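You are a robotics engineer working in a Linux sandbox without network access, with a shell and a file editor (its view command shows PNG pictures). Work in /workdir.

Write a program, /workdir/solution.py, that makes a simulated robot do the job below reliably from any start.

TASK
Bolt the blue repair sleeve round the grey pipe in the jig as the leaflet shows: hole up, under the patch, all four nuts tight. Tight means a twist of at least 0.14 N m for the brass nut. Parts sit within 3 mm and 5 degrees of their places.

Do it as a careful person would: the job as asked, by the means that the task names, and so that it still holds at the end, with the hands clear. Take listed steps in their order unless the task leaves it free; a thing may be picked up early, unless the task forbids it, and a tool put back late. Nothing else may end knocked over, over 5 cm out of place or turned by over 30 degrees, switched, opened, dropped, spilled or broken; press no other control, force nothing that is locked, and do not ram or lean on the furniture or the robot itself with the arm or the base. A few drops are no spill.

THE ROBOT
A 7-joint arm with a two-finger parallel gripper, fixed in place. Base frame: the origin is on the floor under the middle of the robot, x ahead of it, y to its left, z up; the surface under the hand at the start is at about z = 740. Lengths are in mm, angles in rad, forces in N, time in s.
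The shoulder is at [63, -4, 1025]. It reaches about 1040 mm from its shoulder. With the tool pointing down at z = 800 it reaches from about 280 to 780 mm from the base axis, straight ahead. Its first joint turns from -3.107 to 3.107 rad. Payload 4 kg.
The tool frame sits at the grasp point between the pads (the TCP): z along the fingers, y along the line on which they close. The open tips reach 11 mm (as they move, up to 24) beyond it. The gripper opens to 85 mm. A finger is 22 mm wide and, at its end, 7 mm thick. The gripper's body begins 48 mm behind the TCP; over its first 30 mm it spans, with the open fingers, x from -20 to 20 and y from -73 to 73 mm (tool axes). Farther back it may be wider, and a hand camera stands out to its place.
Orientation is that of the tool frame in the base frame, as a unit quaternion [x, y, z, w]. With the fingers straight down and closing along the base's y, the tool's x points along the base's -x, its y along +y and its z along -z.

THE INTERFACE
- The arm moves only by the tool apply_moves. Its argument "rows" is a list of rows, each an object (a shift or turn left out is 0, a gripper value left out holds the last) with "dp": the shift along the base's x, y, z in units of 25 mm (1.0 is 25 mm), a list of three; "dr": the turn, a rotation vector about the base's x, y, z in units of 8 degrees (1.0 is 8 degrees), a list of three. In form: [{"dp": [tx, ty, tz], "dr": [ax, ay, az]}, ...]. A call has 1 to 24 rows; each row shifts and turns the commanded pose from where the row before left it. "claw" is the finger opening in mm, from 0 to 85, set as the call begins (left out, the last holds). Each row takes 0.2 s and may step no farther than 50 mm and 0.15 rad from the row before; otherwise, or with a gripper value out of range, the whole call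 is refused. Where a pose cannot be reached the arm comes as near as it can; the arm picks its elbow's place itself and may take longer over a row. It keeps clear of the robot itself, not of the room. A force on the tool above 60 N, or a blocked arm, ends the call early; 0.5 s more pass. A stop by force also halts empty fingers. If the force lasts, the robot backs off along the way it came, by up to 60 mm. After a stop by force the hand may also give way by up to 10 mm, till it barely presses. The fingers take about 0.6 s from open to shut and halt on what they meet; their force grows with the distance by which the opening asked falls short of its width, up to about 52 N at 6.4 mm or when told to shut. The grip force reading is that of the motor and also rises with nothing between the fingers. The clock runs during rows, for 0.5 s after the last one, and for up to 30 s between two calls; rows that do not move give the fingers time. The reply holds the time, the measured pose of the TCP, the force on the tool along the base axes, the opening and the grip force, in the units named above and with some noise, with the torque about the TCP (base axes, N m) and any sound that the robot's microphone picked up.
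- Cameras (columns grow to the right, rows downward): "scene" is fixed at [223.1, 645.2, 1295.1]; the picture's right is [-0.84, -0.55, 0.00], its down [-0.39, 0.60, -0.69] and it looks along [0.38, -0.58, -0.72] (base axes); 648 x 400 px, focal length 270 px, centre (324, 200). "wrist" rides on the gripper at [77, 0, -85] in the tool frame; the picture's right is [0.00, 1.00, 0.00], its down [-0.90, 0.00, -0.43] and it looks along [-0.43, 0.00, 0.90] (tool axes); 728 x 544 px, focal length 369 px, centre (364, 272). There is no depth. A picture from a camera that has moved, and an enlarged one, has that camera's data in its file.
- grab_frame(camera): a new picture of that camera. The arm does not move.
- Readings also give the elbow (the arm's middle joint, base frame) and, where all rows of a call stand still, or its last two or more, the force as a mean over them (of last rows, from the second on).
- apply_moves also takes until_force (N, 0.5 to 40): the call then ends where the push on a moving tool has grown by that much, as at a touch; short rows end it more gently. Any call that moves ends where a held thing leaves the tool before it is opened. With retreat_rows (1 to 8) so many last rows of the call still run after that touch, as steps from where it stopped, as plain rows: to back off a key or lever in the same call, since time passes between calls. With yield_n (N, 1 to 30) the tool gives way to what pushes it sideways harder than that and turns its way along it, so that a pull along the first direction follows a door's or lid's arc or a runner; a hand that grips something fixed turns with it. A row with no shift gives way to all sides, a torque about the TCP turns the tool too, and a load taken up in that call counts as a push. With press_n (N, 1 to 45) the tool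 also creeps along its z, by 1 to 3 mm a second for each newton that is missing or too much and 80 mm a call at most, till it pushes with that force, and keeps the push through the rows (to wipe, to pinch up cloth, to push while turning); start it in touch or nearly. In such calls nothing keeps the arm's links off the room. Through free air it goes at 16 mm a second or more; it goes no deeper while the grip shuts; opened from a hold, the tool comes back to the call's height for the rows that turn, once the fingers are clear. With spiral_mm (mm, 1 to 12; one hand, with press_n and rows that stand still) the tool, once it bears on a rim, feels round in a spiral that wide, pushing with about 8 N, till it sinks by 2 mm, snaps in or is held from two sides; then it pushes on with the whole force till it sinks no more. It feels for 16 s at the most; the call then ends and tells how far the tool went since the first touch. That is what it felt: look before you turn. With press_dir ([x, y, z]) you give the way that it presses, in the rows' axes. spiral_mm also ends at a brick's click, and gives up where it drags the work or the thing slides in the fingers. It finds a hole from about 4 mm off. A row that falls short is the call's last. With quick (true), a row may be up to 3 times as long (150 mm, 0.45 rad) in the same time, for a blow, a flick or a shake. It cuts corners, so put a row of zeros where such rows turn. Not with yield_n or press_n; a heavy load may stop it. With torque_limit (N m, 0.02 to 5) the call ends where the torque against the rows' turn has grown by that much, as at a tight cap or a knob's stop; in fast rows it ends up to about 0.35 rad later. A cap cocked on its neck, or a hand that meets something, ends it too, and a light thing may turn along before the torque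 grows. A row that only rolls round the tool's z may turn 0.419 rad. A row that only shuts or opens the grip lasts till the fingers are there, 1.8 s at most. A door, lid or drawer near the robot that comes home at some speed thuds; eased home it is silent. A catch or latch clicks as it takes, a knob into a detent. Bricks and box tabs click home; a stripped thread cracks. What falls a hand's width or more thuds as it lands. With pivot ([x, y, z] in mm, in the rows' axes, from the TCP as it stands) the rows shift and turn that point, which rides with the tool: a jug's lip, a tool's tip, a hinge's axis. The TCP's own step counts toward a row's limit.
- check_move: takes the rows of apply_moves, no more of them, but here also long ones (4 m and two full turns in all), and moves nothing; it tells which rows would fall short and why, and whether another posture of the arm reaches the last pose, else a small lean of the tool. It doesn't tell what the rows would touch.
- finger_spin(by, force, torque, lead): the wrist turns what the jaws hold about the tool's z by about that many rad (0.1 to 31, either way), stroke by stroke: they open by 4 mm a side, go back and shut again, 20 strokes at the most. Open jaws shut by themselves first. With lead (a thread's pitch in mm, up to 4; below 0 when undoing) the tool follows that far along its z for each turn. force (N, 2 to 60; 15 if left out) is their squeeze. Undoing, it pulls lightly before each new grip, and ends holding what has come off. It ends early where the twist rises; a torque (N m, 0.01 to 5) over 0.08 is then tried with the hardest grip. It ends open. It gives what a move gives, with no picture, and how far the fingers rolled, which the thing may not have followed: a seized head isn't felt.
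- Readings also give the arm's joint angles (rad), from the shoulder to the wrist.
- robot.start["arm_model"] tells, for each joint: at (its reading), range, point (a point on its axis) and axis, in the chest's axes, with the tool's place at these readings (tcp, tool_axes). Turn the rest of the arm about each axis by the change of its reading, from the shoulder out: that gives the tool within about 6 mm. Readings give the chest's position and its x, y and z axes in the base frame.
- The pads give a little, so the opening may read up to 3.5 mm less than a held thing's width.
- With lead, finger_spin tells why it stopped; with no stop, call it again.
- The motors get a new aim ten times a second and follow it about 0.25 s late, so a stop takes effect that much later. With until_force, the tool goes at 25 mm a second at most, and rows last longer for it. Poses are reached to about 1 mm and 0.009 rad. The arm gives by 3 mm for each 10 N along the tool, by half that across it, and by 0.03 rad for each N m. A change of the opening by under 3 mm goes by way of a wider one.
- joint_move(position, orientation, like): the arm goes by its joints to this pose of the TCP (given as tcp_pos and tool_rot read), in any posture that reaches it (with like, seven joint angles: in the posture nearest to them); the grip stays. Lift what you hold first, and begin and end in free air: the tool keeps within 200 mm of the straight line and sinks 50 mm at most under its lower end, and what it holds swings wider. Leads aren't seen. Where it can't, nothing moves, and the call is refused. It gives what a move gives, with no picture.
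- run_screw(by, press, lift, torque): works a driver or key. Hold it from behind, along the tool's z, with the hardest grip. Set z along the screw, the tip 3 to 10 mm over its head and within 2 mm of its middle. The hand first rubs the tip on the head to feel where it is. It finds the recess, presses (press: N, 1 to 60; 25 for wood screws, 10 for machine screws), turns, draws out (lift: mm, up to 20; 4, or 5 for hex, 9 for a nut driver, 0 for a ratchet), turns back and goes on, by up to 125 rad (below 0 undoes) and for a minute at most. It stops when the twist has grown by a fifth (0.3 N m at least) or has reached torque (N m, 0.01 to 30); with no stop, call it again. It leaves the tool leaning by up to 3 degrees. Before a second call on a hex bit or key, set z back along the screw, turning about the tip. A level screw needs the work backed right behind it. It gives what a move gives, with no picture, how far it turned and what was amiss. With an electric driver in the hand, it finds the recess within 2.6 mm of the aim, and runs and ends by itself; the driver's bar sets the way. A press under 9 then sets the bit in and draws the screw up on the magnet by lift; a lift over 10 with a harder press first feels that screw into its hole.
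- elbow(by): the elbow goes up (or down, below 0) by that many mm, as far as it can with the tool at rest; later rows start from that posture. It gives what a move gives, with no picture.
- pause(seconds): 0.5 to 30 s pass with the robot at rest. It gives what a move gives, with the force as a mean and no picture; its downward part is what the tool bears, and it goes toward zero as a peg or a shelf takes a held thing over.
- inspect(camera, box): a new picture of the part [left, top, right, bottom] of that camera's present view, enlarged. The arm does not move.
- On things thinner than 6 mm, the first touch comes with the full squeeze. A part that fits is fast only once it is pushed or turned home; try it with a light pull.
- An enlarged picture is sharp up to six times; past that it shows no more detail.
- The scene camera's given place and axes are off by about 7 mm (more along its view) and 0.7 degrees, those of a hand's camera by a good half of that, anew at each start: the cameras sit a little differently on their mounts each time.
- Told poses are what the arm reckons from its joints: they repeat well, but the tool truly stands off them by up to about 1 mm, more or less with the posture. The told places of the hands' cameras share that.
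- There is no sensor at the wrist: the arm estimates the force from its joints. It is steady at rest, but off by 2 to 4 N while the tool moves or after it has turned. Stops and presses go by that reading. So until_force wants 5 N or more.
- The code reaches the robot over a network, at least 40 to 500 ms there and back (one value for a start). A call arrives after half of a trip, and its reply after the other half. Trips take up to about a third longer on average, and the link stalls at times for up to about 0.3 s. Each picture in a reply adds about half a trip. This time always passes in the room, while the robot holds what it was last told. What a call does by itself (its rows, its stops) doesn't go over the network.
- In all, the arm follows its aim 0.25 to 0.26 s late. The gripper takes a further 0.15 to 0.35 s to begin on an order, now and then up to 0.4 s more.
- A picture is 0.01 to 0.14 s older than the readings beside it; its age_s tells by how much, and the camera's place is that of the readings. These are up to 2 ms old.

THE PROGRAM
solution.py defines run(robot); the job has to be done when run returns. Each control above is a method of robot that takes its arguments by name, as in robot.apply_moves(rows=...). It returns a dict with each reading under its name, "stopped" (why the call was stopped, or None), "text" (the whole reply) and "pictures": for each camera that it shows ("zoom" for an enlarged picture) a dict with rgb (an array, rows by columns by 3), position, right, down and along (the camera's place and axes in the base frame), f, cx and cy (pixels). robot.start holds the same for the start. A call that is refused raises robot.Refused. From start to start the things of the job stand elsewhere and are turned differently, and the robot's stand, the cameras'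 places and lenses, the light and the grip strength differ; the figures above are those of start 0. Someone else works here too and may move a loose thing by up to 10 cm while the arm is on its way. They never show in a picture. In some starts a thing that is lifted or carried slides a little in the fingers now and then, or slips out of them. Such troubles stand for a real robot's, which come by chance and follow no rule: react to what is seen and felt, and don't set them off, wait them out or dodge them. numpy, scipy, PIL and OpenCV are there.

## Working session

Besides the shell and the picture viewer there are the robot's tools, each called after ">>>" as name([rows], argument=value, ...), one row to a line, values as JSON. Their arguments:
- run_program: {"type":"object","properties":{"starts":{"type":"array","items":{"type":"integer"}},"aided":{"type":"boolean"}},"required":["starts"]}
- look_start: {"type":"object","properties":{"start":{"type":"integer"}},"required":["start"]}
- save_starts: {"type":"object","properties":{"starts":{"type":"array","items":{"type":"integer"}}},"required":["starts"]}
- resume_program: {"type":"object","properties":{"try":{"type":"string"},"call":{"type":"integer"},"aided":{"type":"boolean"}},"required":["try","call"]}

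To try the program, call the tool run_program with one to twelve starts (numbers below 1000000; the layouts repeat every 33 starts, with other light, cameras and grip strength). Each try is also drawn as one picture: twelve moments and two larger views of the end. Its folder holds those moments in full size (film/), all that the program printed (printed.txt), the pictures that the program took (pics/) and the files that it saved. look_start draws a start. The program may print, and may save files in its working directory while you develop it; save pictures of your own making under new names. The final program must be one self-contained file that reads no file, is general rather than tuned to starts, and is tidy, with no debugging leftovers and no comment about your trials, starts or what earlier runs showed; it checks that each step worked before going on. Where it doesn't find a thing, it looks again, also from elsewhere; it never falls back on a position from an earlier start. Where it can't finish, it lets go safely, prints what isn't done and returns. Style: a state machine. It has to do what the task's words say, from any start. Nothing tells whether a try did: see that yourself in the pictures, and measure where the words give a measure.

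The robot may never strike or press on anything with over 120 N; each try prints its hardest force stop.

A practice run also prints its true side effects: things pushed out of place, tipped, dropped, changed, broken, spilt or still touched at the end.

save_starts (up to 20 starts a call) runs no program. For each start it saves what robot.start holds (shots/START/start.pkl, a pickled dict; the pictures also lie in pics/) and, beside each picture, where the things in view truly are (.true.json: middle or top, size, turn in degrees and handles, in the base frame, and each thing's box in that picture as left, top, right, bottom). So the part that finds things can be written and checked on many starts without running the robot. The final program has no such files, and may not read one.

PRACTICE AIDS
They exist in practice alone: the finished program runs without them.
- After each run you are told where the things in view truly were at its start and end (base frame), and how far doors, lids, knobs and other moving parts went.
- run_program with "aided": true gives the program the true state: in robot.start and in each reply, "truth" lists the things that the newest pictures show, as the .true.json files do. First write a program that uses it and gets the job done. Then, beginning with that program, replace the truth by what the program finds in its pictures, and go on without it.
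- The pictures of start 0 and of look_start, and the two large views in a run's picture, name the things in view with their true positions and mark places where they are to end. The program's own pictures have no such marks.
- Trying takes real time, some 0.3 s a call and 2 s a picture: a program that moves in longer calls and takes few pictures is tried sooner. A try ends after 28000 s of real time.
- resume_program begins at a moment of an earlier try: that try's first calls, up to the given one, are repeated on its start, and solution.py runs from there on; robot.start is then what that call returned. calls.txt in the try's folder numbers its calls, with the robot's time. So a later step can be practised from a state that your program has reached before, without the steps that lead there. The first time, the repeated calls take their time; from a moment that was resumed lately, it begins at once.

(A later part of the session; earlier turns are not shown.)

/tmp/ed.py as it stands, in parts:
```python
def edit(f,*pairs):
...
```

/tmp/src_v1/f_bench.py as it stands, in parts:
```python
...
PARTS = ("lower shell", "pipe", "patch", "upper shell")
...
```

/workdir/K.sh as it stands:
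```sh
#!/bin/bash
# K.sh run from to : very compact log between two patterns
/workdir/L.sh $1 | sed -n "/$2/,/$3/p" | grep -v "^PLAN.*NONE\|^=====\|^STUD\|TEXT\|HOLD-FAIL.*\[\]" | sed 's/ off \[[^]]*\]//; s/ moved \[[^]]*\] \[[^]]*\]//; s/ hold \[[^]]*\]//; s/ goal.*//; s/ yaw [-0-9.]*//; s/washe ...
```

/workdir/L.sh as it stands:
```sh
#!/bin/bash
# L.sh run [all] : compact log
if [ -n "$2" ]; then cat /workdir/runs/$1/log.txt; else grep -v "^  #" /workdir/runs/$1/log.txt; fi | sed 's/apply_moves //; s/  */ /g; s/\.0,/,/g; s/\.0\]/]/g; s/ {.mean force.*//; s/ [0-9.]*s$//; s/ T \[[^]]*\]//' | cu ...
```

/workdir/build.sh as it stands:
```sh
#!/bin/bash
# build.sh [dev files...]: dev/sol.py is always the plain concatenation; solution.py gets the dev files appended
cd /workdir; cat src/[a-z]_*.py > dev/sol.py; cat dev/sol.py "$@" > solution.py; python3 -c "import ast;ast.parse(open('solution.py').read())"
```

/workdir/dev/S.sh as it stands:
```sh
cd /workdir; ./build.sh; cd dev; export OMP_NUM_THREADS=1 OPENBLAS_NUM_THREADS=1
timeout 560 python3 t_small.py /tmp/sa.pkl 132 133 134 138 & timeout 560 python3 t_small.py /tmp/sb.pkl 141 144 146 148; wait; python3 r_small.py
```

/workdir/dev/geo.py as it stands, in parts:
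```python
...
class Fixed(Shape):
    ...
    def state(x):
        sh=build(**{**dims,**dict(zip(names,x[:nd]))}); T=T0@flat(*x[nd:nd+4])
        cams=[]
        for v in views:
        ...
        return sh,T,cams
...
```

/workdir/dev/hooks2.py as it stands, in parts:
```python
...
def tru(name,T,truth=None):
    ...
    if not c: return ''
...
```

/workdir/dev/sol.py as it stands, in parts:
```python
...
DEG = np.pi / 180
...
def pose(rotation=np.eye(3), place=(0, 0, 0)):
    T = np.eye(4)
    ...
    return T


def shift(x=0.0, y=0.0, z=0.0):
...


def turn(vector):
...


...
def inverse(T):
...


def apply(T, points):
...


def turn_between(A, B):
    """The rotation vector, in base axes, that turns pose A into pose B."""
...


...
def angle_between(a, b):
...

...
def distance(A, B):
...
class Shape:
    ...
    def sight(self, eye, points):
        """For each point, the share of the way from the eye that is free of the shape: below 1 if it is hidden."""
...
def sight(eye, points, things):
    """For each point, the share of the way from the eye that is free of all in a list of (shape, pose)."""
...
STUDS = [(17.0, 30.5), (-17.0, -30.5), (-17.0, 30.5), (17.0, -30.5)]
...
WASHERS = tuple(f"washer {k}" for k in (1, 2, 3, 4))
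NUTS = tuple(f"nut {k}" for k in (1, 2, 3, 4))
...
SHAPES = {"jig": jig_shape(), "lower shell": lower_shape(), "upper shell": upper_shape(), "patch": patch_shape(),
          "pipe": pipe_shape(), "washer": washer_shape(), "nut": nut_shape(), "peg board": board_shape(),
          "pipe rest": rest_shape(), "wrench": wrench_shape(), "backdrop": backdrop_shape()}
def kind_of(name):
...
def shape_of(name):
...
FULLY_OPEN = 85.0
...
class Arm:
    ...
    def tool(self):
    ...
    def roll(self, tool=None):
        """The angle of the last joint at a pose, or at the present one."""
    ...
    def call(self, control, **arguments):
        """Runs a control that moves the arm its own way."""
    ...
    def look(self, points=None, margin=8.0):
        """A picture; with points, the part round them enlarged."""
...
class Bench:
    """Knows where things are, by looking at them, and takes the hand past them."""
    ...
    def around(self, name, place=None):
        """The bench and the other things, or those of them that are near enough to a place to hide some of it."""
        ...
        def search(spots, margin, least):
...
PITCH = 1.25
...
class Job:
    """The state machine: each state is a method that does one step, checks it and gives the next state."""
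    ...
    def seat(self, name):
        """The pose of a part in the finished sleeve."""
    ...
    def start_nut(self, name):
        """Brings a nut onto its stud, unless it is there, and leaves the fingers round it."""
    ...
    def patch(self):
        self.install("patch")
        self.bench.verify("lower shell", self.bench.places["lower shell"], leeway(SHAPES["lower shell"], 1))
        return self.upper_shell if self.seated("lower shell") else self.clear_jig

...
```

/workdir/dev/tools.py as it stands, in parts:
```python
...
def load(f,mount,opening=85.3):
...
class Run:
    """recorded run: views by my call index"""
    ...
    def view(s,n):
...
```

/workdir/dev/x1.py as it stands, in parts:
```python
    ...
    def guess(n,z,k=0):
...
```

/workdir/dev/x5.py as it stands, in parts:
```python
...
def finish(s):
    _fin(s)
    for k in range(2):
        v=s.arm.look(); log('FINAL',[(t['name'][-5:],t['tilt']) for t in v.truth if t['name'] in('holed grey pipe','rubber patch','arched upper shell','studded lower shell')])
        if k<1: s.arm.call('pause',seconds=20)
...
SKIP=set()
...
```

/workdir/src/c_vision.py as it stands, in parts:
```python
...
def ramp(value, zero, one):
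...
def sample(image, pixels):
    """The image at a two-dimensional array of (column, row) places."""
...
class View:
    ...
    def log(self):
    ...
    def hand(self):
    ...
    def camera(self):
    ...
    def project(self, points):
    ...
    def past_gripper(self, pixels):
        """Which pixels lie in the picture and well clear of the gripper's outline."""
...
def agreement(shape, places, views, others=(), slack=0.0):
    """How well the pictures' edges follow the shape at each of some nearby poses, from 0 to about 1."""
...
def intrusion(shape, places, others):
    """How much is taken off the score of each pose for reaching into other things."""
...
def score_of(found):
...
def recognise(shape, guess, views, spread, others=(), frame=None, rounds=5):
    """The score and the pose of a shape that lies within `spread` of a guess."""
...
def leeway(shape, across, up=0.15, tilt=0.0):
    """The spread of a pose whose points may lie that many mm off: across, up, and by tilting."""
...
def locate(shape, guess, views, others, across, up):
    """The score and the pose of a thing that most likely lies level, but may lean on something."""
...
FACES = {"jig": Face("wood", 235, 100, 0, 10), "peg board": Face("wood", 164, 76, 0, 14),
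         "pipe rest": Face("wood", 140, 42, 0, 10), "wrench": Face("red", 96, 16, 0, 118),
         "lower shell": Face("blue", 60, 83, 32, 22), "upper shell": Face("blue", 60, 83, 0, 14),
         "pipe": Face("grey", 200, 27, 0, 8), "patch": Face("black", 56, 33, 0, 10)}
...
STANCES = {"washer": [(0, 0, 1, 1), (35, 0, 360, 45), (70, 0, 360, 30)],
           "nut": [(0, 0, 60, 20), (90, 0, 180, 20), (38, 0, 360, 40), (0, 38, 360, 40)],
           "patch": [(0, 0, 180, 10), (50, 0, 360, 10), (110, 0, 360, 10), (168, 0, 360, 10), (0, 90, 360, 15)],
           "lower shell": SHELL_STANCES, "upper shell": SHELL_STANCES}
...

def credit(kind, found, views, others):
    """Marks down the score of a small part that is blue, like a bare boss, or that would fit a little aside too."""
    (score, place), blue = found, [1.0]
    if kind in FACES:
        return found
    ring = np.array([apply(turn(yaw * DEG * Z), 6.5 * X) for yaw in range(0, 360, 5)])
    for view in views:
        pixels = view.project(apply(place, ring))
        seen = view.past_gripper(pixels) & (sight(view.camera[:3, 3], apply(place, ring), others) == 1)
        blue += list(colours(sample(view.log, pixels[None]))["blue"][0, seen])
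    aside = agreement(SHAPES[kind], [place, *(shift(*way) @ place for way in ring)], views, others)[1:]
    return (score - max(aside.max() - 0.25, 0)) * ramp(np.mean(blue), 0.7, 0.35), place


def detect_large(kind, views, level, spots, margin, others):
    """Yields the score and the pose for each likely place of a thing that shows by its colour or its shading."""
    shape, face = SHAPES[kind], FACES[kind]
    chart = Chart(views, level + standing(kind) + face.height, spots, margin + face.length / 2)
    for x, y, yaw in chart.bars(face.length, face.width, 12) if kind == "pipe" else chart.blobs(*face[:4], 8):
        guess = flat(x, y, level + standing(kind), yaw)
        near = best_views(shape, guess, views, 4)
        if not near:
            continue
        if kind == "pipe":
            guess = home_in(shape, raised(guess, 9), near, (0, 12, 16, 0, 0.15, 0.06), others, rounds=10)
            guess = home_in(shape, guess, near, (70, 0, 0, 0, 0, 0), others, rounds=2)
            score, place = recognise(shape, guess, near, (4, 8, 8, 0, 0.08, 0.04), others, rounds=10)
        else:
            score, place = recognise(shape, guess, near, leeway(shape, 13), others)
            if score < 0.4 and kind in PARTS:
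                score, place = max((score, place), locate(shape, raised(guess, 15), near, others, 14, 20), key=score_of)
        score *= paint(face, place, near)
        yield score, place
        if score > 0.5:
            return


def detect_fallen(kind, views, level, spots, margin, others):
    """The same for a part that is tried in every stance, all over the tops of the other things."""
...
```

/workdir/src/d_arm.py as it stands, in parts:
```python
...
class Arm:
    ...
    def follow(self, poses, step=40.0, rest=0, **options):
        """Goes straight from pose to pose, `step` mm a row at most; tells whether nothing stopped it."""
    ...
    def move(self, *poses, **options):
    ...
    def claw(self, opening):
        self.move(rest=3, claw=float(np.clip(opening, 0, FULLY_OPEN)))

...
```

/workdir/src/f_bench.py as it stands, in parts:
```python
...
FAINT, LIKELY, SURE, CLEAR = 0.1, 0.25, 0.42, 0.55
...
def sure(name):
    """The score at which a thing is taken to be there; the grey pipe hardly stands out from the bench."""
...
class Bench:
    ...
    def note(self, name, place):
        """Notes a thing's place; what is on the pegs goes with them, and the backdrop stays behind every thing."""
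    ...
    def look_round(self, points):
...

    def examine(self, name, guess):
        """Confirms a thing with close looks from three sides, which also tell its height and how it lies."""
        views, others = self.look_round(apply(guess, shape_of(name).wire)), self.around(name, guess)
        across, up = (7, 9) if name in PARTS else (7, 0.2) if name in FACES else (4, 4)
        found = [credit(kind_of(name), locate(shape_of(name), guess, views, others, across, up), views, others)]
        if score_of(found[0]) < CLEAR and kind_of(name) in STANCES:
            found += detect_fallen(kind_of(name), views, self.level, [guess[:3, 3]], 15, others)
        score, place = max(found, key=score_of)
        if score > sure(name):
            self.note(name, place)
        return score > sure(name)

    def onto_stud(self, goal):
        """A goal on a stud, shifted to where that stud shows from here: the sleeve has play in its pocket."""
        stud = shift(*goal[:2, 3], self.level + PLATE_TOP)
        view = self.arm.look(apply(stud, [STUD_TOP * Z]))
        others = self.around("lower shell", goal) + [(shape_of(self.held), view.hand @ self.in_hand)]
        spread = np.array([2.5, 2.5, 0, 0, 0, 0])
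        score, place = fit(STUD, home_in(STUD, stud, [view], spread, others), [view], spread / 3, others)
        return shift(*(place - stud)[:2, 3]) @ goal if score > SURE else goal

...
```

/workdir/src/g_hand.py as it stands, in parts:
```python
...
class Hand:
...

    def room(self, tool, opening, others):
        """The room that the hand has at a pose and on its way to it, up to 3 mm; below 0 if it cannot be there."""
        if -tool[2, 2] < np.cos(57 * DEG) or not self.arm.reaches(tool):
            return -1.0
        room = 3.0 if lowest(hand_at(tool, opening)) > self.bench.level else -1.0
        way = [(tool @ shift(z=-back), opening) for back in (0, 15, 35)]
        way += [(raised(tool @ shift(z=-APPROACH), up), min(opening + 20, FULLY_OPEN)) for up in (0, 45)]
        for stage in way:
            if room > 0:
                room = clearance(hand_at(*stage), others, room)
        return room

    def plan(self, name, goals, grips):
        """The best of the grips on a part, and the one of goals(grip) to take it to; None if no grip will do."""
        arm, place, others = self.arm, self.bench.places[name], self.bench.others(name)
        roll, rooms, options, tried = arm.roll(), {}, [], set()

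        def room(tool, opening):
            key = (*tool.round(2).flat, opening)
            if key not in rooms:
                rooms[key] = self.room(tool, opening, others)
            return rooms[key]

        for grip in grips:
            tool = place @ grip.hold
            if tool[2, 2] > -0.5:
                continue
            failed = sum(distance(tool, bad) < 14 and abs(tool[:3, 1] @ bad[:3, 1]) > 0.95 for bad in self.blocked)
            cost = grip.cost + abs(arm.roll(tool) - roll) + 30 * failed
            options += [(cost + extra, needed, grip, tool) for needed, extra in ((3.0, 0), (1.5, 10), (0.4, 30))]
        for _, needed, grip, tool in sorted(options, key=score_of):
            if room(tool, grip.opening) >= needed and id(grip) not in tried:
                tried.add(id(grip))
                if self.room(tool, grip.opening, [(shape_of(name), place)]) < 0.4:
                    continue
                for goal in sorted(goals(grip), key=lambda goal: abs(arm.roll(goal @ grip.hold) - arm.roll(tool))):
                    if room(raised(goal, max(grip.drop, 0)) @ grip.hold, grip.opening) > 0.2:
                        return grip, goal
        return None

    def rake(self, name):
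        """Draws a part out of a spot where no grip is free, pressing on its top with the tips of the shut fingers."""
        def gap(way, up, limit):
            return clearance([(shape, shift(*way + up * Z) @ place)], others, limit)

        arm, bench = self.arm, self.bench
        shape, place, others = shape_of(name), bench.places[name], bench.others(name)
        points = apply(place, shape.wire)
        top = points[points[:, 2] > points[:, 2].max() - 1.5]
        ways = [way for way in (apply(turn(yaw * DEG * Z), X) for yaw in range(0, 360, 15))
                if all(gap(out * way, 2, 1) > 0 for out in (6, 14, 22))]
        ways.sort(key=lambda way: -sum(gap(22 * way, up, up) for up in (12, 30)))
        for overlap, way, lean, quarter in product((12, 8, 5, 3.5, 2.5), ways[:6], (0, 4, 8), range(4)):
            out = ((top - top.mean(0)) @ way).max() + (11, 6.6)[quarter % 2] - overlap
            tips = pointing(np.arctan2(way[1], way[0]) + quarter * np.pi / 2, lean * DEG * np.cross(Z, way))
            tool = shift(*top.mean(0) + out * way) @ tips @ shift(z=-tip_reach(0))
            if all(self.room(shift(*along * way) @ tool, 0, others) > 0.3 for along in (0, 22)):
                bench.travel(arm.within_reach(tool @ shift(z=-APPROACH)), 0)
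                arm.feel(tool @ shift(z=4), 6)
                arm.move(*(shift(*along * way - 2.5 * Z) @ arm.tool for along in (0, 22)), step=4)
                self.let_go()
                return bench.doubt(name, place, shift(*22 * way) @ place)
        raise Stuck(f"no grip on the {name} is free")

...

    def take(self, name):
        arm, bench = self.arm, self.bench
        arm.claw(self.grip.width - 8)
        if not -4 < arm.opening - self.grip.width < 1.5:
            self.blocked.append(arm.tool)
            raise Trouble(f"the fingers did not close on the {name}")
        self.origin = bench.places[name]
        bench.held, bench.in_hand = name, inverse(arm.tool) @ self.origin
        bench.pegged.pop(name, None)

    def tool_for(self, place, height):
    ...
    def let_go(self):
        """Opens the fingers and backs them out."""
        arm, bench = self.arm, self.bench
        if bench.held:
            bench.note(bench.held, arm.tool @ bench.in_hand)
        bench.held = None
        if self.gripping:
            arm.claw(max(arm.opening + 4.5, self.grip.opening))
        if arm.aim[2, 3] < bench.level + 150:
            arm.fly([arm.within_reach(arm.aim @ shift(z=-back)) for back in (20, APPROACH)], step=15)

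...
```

```bash
cd /workdir/dev && export OMP_NUM_THREADS=1 OPENBLAS_NUM_THREADS=1 && cat > t_credit2.py <<'E'
from tools import *
import re
ring=np.array([apply(turn(y*DEG*Z),6.5*X) for y in range(0,360,5)])
def share(T,vs,O):
    sh=[]
    for v in vs:
        px=v.project(apply(T,ring)); L=sample(v.log,px[None])[0]; sh+=list((L[:,0]-L[:,2])[v.past_gripper(px)&(sight(v.camera[:3,3],apply(T,ring),O)==1)])
    return round(float(np.median(sh)),2) if len(sh)>15 else None
for d in sys.argv[1:]:
    r=Run(os.path.basename(d)); txt=open(r.d+'/log.txt').read(); ok={int(m) for m in re.findall(r'^(?:CONFIRM|EXAMINE) (?:washer|nut) . True.* d=[012]\.\d #(\d+)',txt,re.M)}; o=[];bo=[]
    m=re.search(r'===== washers \S+ #(\d+)',txt)
    if not m: continue
    O=[(SHAPES[k],r.state['places'][k]) for k in('jig','lower shell','upper shell') if k in r.state['places']]
    for ns,name,T,sc in r.state['fits']:
        k=kind_of(name)
        if k=='washer' and ns[-1] in ok and sc>.42: o.append(share(T,[r.view(n) for n in ns],O) or 0)
        if k=='upper shell' and sc>.45 and ns[-1]<=int(m[1]) and T[2,2]>.9:
            vs=[r.view(n) for n in ns]; bo+=[share(T@shift(*q,20.2),vs,O[:2]+[(SHAPES[k],T)]) for q in STUDS]
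    print(d[-3:],*sorted(o)[:2],'/',*sorted([x for x in bo if x is not None])[:-3:-1],end=' | ',flush=True)
E
timeout 550 python3 t_credit2.py ../runs/010_* ../runs/011_* ../runs/012_* ../runs/013_* | sed 's/0\././g'
```

```text
t34 -.01 -.01 / -.23 -.32 | t36 -.13 -.13 / -.55 -.62 | t38 -.05 -.05 / -.28 -.29 | t39 -.12 -.11 / -.36 -.51 | t40 -.17 -.02 / -.4 -.57 | t41 -.08 -.08 / -.53 -.56 | t44 -.08 -.08 / -.25 -.39 | t48 -.06 -.05 / -.27 -.27 | t53 -.07 -.07 / -.48 -.5 | t66 -.02 -.02 / -.22 -.29 | t68 -.17 -.06 / -.25 -.27 | t69 -.12 -.04 / -.49 -.57 | t74 -.07 -.05 / -.52 -.6 | t78 -.12 -.12 / -.37 -.42 | t82 -.06 -.05 / -.53 -.53 | t83 -.01 0 / -.29 -.3 | t84 -.1 -.08 / -.45 -.47 | 101 -.08 -.08 / -.47 -.52 | 102 -.09 -.09 / -.29 -.35 | 107 -.1 -.1 / -.39 -.42 | 108 -.05 -.03 / -.25 -.25 | 109 -.01 -.01 / -.62 -.63 | 111 -.11 -.08 / -.27 -.29 | 113 -.09 -.09 / -.58 -.65 | 116 .02 .02 / -.21 -.28 | 117 -.09 -.09 / -.59 -.68 | t99 .04 .04 / -.29 -.31 | 132 -.28 -.11 / -.54 -.6 | 133 -.06 -.05 / -.19 -.22 | 134 -.05 -.05 / -.22 -.23 | 138 -.3 -.11 / -.52 -.6 | 141 -.13 -.13 / -.51 -.53 | 144 -.4 -.12 / -.39 -.42 | 146 -.07 -.07 / -.58 -.58 | 148 -.06 -.06 / -.52 -.53 | 
```

```bash
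cd /workdir/dev && python3 - <<'E'
from ed import edit
edit('c_vision.py',
('def credit(','def detect_large('),'''def credit(kind, found, views, others):
    """Marks down the score of a small part that would fit a little aside too, or that is blue like a bare boss.

    Some blue is allowed for a leaning part, which mirrors the sleeve.
    """
    (score, place), blue = found, []
    if kind in FACES:
        return found
    ring = np.array([apply(turn(yaw * DEG * Z), 6.5 * X) for yaw in range(0, 360, 5)])
    for view in views:
        pixels = view.project(apply(place, ring))
        seen = view.past_gripper(pixels) & (sight(view.camera[:3, 3], apply(place, ring), others) == 1)
        blue += list(sample(view.log, pixels[None])[0, seen] @ [-1, 0, 1] + 0.36 * place[2, 2] ** 2)
    aside = agreement(SHAPES[kind], [place, *(shift(*way) @ place for way in ring)], views, others)[1:]
    return (score - max(aside.max() - 0.25, 0)) * ramp(np.median(blue or 1), 0.71, 0.53), place


''')
edit('d_arm.py','''        self.move(rest=3, claw=float(np.clip(opening, 0, FULLY_OPEN)))''','''        self.follow([], rest=3, claw=float(np.clip(opening, 0, FULLY_OPEN)))''')
edit('g_hand.py','''            bench.held = None
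        elif name and origin''','''            bench.held = None
            arm.claw(self.grip.opening)
        elif name and origin''')
E
cd ..; ./K.sh 012_start109 "INJECT drop patch" "PLAN washer" | head -60 | cut -c1-105
```

```text
INJECT drop patch 0.5 [552.24 443.97 851.32]
TROUBLE the patch has left the fingers
DETECT patch [0.42, 0.4, 0.37, 0.36] [552 456 756] t31 T [550, 455, 756] -27 t161 d=2.6
EXAMINE patch - 0.35 [548 456 763] t165 T [550, 455, 756] -27 t161 d=1.7 #146
EXAMINE patch - 0.28 [549 456 762] t168 T [550, 455, 756] -27 t161 d=1.7 #152
EXAMINE patch - 0.35 [550 456 762] t168 T [550, 455, 756] -27 t161 d=1.0 #160
DETECT patch [0.38, 0.36, 0.29, 0.27] [554 456 759] t29 T [550, 455, 756] -27 t161 d=4.3
EXAMINE patch - 0.30 [551 456 755] t28 T [550, 455, 756] -27 t161 d=2.0 #186
EXAMINE patch - 0.22 [580 439 759] t35 T [550, 455, 756] -27 t161 d=34 #194
EXAMINE patch - 0.31 [551 455 762] t168 T [550, 455, 756] -27 t161 d=1.2 #200
TROUBLE the patch is not to be found
DETECT patch [0.42, 0.42, 0.42, 0.41] [550 455 746] t0.0 T [550, 455, 756] -27 t161 d=1.2
EXAMINE patch - 0.31 [549 456 762] t167 T [550, 455, 756] -27 t161 d=1.2 #214
EXAMINE patch + 0.47 [548 456 763] t162 T [550, 455, 756] -27 t161 d=1.8 #220
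EXAMINE pipe + 0.68 [606 380 771] t0.0 T [605, 380, 772] -90 t1 d=1.4 #226
PLAN patch 0.7s z [-0.57 -0. 0.82] w 32 op 40 cost 116
CONFIRM patch + 0.72 [549 456 764] t162 T [550, 455, 756] -27 t161 d=1.4 #230
PLAN patch 0.7s z [-0.57 -0. 0.82] w 32 op 40 cost 116
HOLD patch [0.69 0.69] [557 451 795] t162 T [558, 450, 788] -27 t161 d=1.7 #235
HOLD patch [0.7 0.68] [404 452 815] t90 T [408, 444, 815] 120 t89 d=8.6 #237
CONFIRM pipe + 0.74 [606 381 772] t0.0 T [605, 380, 772] -90 t1 d=1.6 #243
ROLL -2.1 T [605, 380, 772] -90 t1 d=1.7
EXAMINE patch + 0.58 [404 452 767] t90 T [408, 445, 768] -61 t90 d=8.4 #254
PLAN patch 0.1s z [-0.82 0. -0.57] w 32 op 40 cost 176
CONFIRM patch + 0.81 [403 454 767] t90 T [408, 445, 768] -61 t90 d=9.9 #256
PLAN patch 0.1s z [-0.82 0. -0.57] w 32 op 40 cost 176
HOLD patch [0.74 0.73] [413 438 794] t88 T [417, 429, 795] 174 t90 d=10 #261
HOLD patch [0.64 0.61] [629 167 795] t0.2 T [629, 167, 805] -90 t3 d=0.9 #266
CONFIRM patch - 0.34 [631 164 748] t5.2 T [630, 166, 748] -86 t0 d=2.5 #271
EXAMINE patch + 0.70 [630 166 738] t0.0 T [630, 166, 748] -86 t0 d=0.7 #281
PLAN patch 0.1s w 32 op 40 cost 14
CONFIRM patch + 0.66 [630 166 738] t0.0 T [630, 166, 748] -86 t0 d=0.7 #283
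PLAN patch 0.1s w 32 op 40 cost 14
HOLD patch [0.76 0.76] [630 167 753] t0.2 T [629, 166, 764] -86 t0 d=1.4 #288
HOLD patch [0.7 0.7] [606 381 819] t0.1 T [605, 380, 830] -90 t0 d=1.7 #290
HOLD patch [0.72 0.7 ] [605 380 772] t0.4 T [605, 380, 782] -90 t1 d=1.0 #293
CONFIRM patch + 0.75 [606 379 772] t0.9 T [605, 380, 780] -90 t2 d=1.4 #296
CONFIRM lower shell + 0.64 [606 380 749] t0.4 T [605, 380, 776] 90 t0 d=1.3 #297
PLAN upper shell 0.0s w 76 op 84 cost 0
CONFIRM upper shell + 0.67 [546 205 740] t0.0 T [545, 205, 750] 43 t0 d=1.0 #299
PLAN upper shell 0.0s w 76 op 84 cost 0
HOLD upper shell [0.7 0.7] [545 206 756] t0.2 T [545, 206, 766] 43 t0 d=0.2 #304
INJECT drop upper shell 0.7 [587.84 329.47 843.42]
TROUBLE the upper shell has left the fingers
DETECT upper shell [0.59] [572 321 765] t34 T [566, 321, 774] 85 t34 d=6.8
EXAMINE upper shell + 0.66 [572 321 764] t34 T [566, 321, 774] 85 t34 d=6.7 #325
EXAMINE patch + 0.63 [606 379 771] t0.0 T [605, 379, 780] -90 t0 d=1.3 #331
CONFIRM lower shell + 0.67 [606 380 750] t0.4 T [605, 380, 776] 90 t0 d=1.1 #332
PLAN upper shell 0.2s z [ 0. 0.1 -0.99] w 60 op 68 cost 22
CONFIRM upper shell + 0.71 [572 321 765] t34 T [566, 321, 774] 85 t34 d=6.5 #334
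PLAN upper shell 0.1s z [ 0. 0.1 -0.99] w 60 op 68 cost 22
TROUBLE the fingers met something on their way to the upper shell
EXAMINE upper shell + 0.66 [573 321 764] t35 T [566, 321, 774] 86 t35 d=7.5 #345
EXAMINE patch + 0.59 [606 379 771] t0.0 T [605, 379, 780] -90 t0 d=1.4 #351
CONFIRM lower shell + 0.67 [606 380 750] t0.4 T [605, 380, 776] 90 t0 d=1.2 #352
PLAN upper shell 0.2s z [ 0. 0.16 -0.99] w 60 op 64 cost 35
CONFIRM upper shell + 0.73 [573 321 765] t35 T [566, 321, 774] 86 t35 d=7.3 #354
PLAN upper shell 0.1s z [ 0. 0.1 -0.99] w 60 op 64 cost 29
HOLD upper shell [0.73 0.73] [572 321 780] t35 T [566, 321, 789] 86 t35 d=6.6 #359
HOLD upper shell [0.72 0.72] [606 380 823] t1.0 T [605, 380, 834] 90 t1 d=1.4 #363
```

```bash
cd /workdir && ./build.sh && cd dev && export OMP_NUM_THREADS=1 OPENBLAS_NUM_THREADS=1 && timeout 500 python3 - <<'E'
from tools import *
r=Run('012_start109'); sh=SHAPES['patch']
snap=[n for n in r.state['notes'] if n[0]=='recover'][0][2]
b=Bench(None); b.level=snap['level']; b.places={k:v for k,v in snap['places'].items() if k!='patch'}
for ns,name,T,sc in r.state['fits']:
    if name=='patch' and 140<ns[-1]<=220:
        vs=[r.view(n) for n in ns]; O=b.around('patch',T); o=[sc]
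        for k in range(3):
            sc,T=recognise(sh,T,vs,leeway(sh,3,3,3),O,rounds=8); o.append(sc)
        print(ns[-1],np.array(o),T[:3,3],round(angle_between(T[:3,2],Z)/DEG),intrusion(sh,T[None],O))
r=Run('012_start113'); sh=SHAPES['lower shell']
for ns,name,T,sc in r.state['fits']:
    if ns[-1] in(63,68,86):
        v=r.view(ns[-1]); s2,T2=recognise(sh,T,[v],(3,3,3,.05,.05,.05),rounds=10); print(ns,round(sc,2),round(s2,2),(inverse(v.hand)@T)[:3,3],(inverse(v.hand)@T2)[:3,3],turn_between(T,T2)/DEG, r.calls[ns[-1]-1][2]['pictures']['zoom'].get('age_s'))
E
```

```text
146 [0.35 0.62 0.62 0.62] [548.48 456.26 764.85] 161 [0.]
152 [0.28 0.6  0.6  0.6 ] [548.47 456.21 765.29] 161 [0.]
160 [0.35 0.65 0.65 0.65] [548.47 456.17 764.51] 161 [0.]
186 [0.3 0.3 0.3 0.3] [551.51 456.26 755.94] 28 [0.]
194 [0.22 0.21 0.19 0.21] [580.36 439.36 758.71] 35 [0.]
200 [0.31 0.65 0.65 0.65] [548.46 456.22 765.08] 161 [0.]
214 [0.31 0.65 0.65 0.65] [548.47 456.26 764.88] 161 [0.]
220 [0.47 0.61 0.61 0.61] [548.56 456.21 764.52] 161 [0.]
[63] 0.51 0.59 [18.2   2.13 96.51] [18.43  2.1  96.54] [ 0.11 -0.26 -0.01] 0.066
[68] 0.25 0.53 [15.94  0.6  45.03] [18.03  0.11 41.58] [ 1.07 -3.36  0.07] 0.068
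[86] 0.53 0.59 [-16.7    0.11  41.35] [-16.43   0.13  41.23] [ 0.02 -0.24  0.04] 0.063
```

```bash
cd /workdir/dev && python3 - <<'E'
from ed import edit
edit('f_bench.py',('    def examine(self','    def onto_stud'),'''    def examine(self, name, guess):
        """Confirms a thing with close looks from three sides, which also tell its height and how it lies."""
        kind, shape, others = kind_of(name), shape_of(name), self.around(name, guess)
        views = self.look_round(apply(guess, shape.wire))
        across, up = (7, 9) if name in PARTS else (7, 0.2) if name in FACES else (4, 4)
        found = [credit(kind, locate(shape, guess, views, others, across, up), views, others)]
        if score_of(found[0]) < CLEAR and kind in STANCES:
            found += detect_fallen(kind, views, self.level, [guess[:3, 3]], 15, others)
            closer = recognise(shape, max(found, key=score_of)[1], views, leeway(shape, 3, 3, 3), others, rounds=8)
            found.append(credit(kind, (closer[0] - 0.03, closer[1]), views, others))
        score, place = max(found, key=score_of)
        if score > sure(name):
            self.note(name, place)
        return score > sure(name)

''')
edit('g_hand.py','''        self.origin = bench.places[name]
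        bench.held, bench.in_hand = name, inverse(arm.tool) @ self.origin
''','''        self.origin = bench.places[name]
        before = inverse(arm.tool) @ self.origin
        bench.held, bench.in_hand = name, shift(y=-(before @ self.grip.hold)[1, 3]) @ before
''','''    def take(self, name):
''','''    def take(self, name):
        """Closes the fingers, which brings the part midway between them."""
''')
import pickle,re
for s in (99,102,107,116,101,111,117,108,109,113):
    st,c=pickle.load(open(f'/workdir/runs/012_start{s}/calls.pkl','rb'))
    marks={int(n):t for t,n in re.findall(r'===== (\w+) \S+ #(\d+)',open(f'/workdir/runs/012_start{s}/log.txt').read()) if t in('upper_shell','washers','nuts','tighten','true_up','finish')}
    o=[];last=None;seen=set()
    for i,(n,kw,r) in enumerate(c):
        if i in marks and marks[i] not in seen: o.append(marks[i][:3].upper()); seen.add(marks[i])
        T={t['name']:t for t in r.get('truth',[])} if r.get('pictures') else {}
        if 'rubber patch' in T and 'holed grey pipe' in T and abs(T['rubber patch']['centre'][2]-780)<1.1:
            v=(T['rubber patch']['tilt'],T['holed grey pipe']['tilt'])
            if v!=last: o.append('%d/%d'%v); last=v
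    print(s,*o)
E
```

```text
99 3/2 UPP WAS NUT 2/7 1/8 0/8 1/8 0/8 0/7 0/8 0/7 0/8 TIG 1/8 0/8 TRU 3/0 FIN
102 2/1 UPP WAS NUT 2/3 1/7 2/7 2/8 1/6 0/7 1/7 0/8 2/8 1/8 2/8 1/8 0/7 TIG 2/7 1/8 3/7 2/8 TRU 2/2 FIN
107 3/2 UPP 2/5 3/5 WAS 2/5 3/6 NUT 1/7 1/8 1/7 1/8 0/8 0/7 0/8 0/7 0/8 1/7 1/8 TIG 0/8 0/7 0/8 TRU 4/2 FIN
116 1/2 UPP 1/3 WAS NUT 1/6 1/8 0/7 0/8 0/7 0/8 0/7 1/7 0/7 0/8 1/8 TIG 0/8 0/7 TRU 3/0 FIN
101 3/1 UPP 2/1 WAS 2/2 1/2 NUT 1/7 0/8 1/8 1/7 1/8 0/7 1/8 0/7 1/8 TIG TRU 3/0 FIN
111 3/1 UPP WAS 3/2 NUT 0/3 2/7 1/7 1/8 0/8 0/7 0/8 0/7 1/7 2/7 1/7 1/8 0/8 TIG 1/7 1/8 2/8 TRU 3/1 FIN
117 1/2 UPP WAS 1/3 NUT 1/4 1/8 1/7 1/8 0/8 0/7 TIG 0/8 0/7 TRU 3/1 FIN
108 3/1 UPP WAS 1/2 NUT 1/7 2/8 1/7 2/8 2/7 2/8 2/7 1/7 2/8 0/7 2/7 TIG 3/8 3/7 TRU 3/0 FIN
109 2/1 UPP 0/3 0/4 1/4 WAS NUT 2/5 1/8 0/8 0/7 0/8 0/7 0/8 0/7 1/8 0/8 TIG 1/8 2/8 1/8 TRU 3/1 FIN
113 2/2 UPP WAS 2/3 NUT 0/5 1/7 0/7 0/8 0/7 0/8 TIG 0/7 0/8 TRU 3/0 FIN
```

```bash
cd /workdir && ./L.sh 013_start144 1 | tail -32 | grep -v "^PLAN\|PARKABLE\|TEXT" | cut -c1-150; python3 - <<'E'
from PIL import Image
im=Image.open('/workdir/runs/013_start144/film.png'); print(im.size); w,h=im.size; im.crop((0,int(h*.55),w,h)).resize((900,int(900*h*.45/w))).save('/workdir/pics/m.png')
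E
```

```text
 #313 inspect [324, 242, 445, 332]
 #314 {'rows': 9, 'claw': 0.0} t 620.6 [554.3, 313.9, 828.8] F [-1.5, 2.8, 1.7] w 0.0 48.0 
 #315 {'rows': 12, 'until_force': 6} t 623.9 [554.7, 314.2, 774] F [-1.4, -0.4, 1] w 0.0 50.0 stopped in row 12: the force on the tool changed by as m
 #316 {'rows': 7} t 625.9 [565.6, 332.8, 774] F [-0.5, -3.3, 5.4] w 0.0 49.6 
 #317 {'rows': 6} t 627.7 [565.3, 333.7, 826.4] F [1.9, -0.2, -1.7] w 0.0 47.9 
 #318 {'rows': 8, 'claw': 85.0} t 629.9 [538, 302.2, 898.6] F [-0.7, 2.5, -1.2] w 85.2 0.0
 #319 grab_frame 
RAKED nut 1 [-21. 103. 5.] tilt 0 -> [(array([23., 50., -0.]), 0), (array([ 8., 18., -0.]), 180), (array([ 0., -8., -0.]), 180), (array([22., 32., -0.
 #320 inspect [290, 125, 412, 216]
 #321 {'rows': 15, 'claw': 0.0} t 635.8 [566.9, 327.3, 832.3] F [0.1, 0, -1.2] w 0.0 47.8 
 #322 {'rows': 12, 'until_force': 6} t 638.8 [566.9, 327.9, 774.2] F [1, 0.1, 2.7] w 0.0 48.2 
 #323 {'rows': 7} t 640.8 [561.4, 348.7, 774] F [3.1, -1.5, 5.2] w 0.0 47.2 
 #324 {'rows': 6} t 642.6 [560.8, 349.3, 827.4] F [0.2, -0.5, 0.1] w 0.0 48.3 
 #325 {'rows': 14, 'claw': 85.0} t 646.0 [553, 319.7, 900.6] F [1.4, 3.6, 0.5] w 85.2 0.1
 #326 grab_frame 
RAKED nut 1 [-3. 88. 6.] tilt 23 -> []
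 #327 inspect [245, 82, 366, 173]
 #328 {'rows': 24, 'claw': 0.0} t 653.4 [579.1, 382.2, 821.3] F [1, -0.6, -0.8] w 0.0 47.7 
 #329 {'rows': 1, 'claw': 0.0} t 654.2 [579.1, 382.2, 821.7] F [1, -1, -0.8] w 0.0 48.0
 #330 {'rows': 12, 'until_force': 6} t 657.5 [579.3, 382.1, 766.9] F [-1.6, 1.9, 1.5] w 0.0 49.5 stopped in row 12: the force on the tool changed by a
 #331 {'rows': 7} t 659.5 [557.5, 382.3, 766.9] F [2.8, 0, 5.3] w 0.0 49.6 
 #332 {'rows': 6} t 661.4 [556.9, 382.3, 819.7] F [-0.5, -1.9, 0.5] w 0.0 47.6 
 #333 {'rows': 24, 'claw': 85.0} t 666.8 [572.7, 374.1, 894.1] F [-0.7, 3.4, 0.1] w 85.2 0.1
 #334 grab_frame 
RAKED washer 1 [52. 68. 0.] tilt 0 -> []
END ['washer 1', 'washer 2', 'washer 3', 'washer 4', 'nut 1', 'nut 2', 'nut 3', 'nut 4'] cpu 94 MB 207
(1280, 1000)
```

View /workdir/pics/m.png

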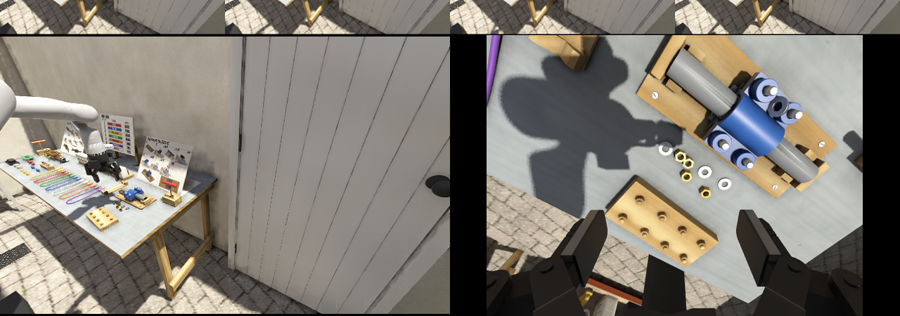

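```bash
cd /workdir/dev && python3 - <<'E'
from ed import edit
edit('g_hand.py',
'''            failed = sum(distance(tool, bad) < 14 and abs(tool[:3, 1] @ bad[:3, 1]) > 0.95 for bad in self.blocked)
            cost = grip.cost + abs(arm.roll(tool) - roll) + 30 * failed
''','''            cost = grip.cost + abs(arm.roll(tool) - roll) + 30 * self.failures(tool)
''',
'''    def room(self, tool, opening, others):''','''    def failures(self, tool):
        """How often the fingers have been in vain at about that pose."""
        return sum(distance(tool, bad) < 14 and abs(tool[:3, 1] @ bad[:3, 1]) > 0.95 for bad in self.blocked)

    def room(self, tool, opening, others):''',
'''            if all(self.room(shift(*along * way) @ tool, 0, others) > 0.3 for along in (0, 22)):
''','''            if not self.failures(tool) and all(self.room(shift(*k * way) @ tool, 0, others) > 0.3 for k in (0, 22)):
                self.blocked.append(tool)
''',
'''shift(*along * way - 2.5 * Z) @ arm.tool for along in (0, 22)''','''shift(*k * way - 3 * Z) @ arm.tool for k in (0, 22)''')
E
cat > s14.py <<'E'

SCEN='''
DROPS={}
for L in range(21):
    rng=np.random.default_rng(1400+L); DROPS[L]={n:[float(np.clip(rng.uniform(-.1,1.15),0.001,.999))] for n in WASHERS+NUTS}
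FALSE={};OFFC={}
def hole_up(s): return s.patch
Job.hole_up=hole_up
def screw(s,name,tq):
    s.start_nut(name); r=s.arm.call("finger_spin", by=5, force=20, lead=PITCH, torque=tq); s.hand.let_go(); v=s.arm.look()
    log('STARTED',name,tru(name,s.seat(name))); SKIP.add(name); s.untried.remove(name)
Job.screw=screw
def true_up(s): s.bench.view(s.bench.places['jig'][:3,3]-40*X,0,350)
Job.true_up=true_up
'''
E
cd ..; ./build.sh dev/hooks.py dev/layouts.py dev/s14.py dev/x5.py dev/hooks2.py; cp -r src /tmp/src_v5
```

```text
(no output)
```

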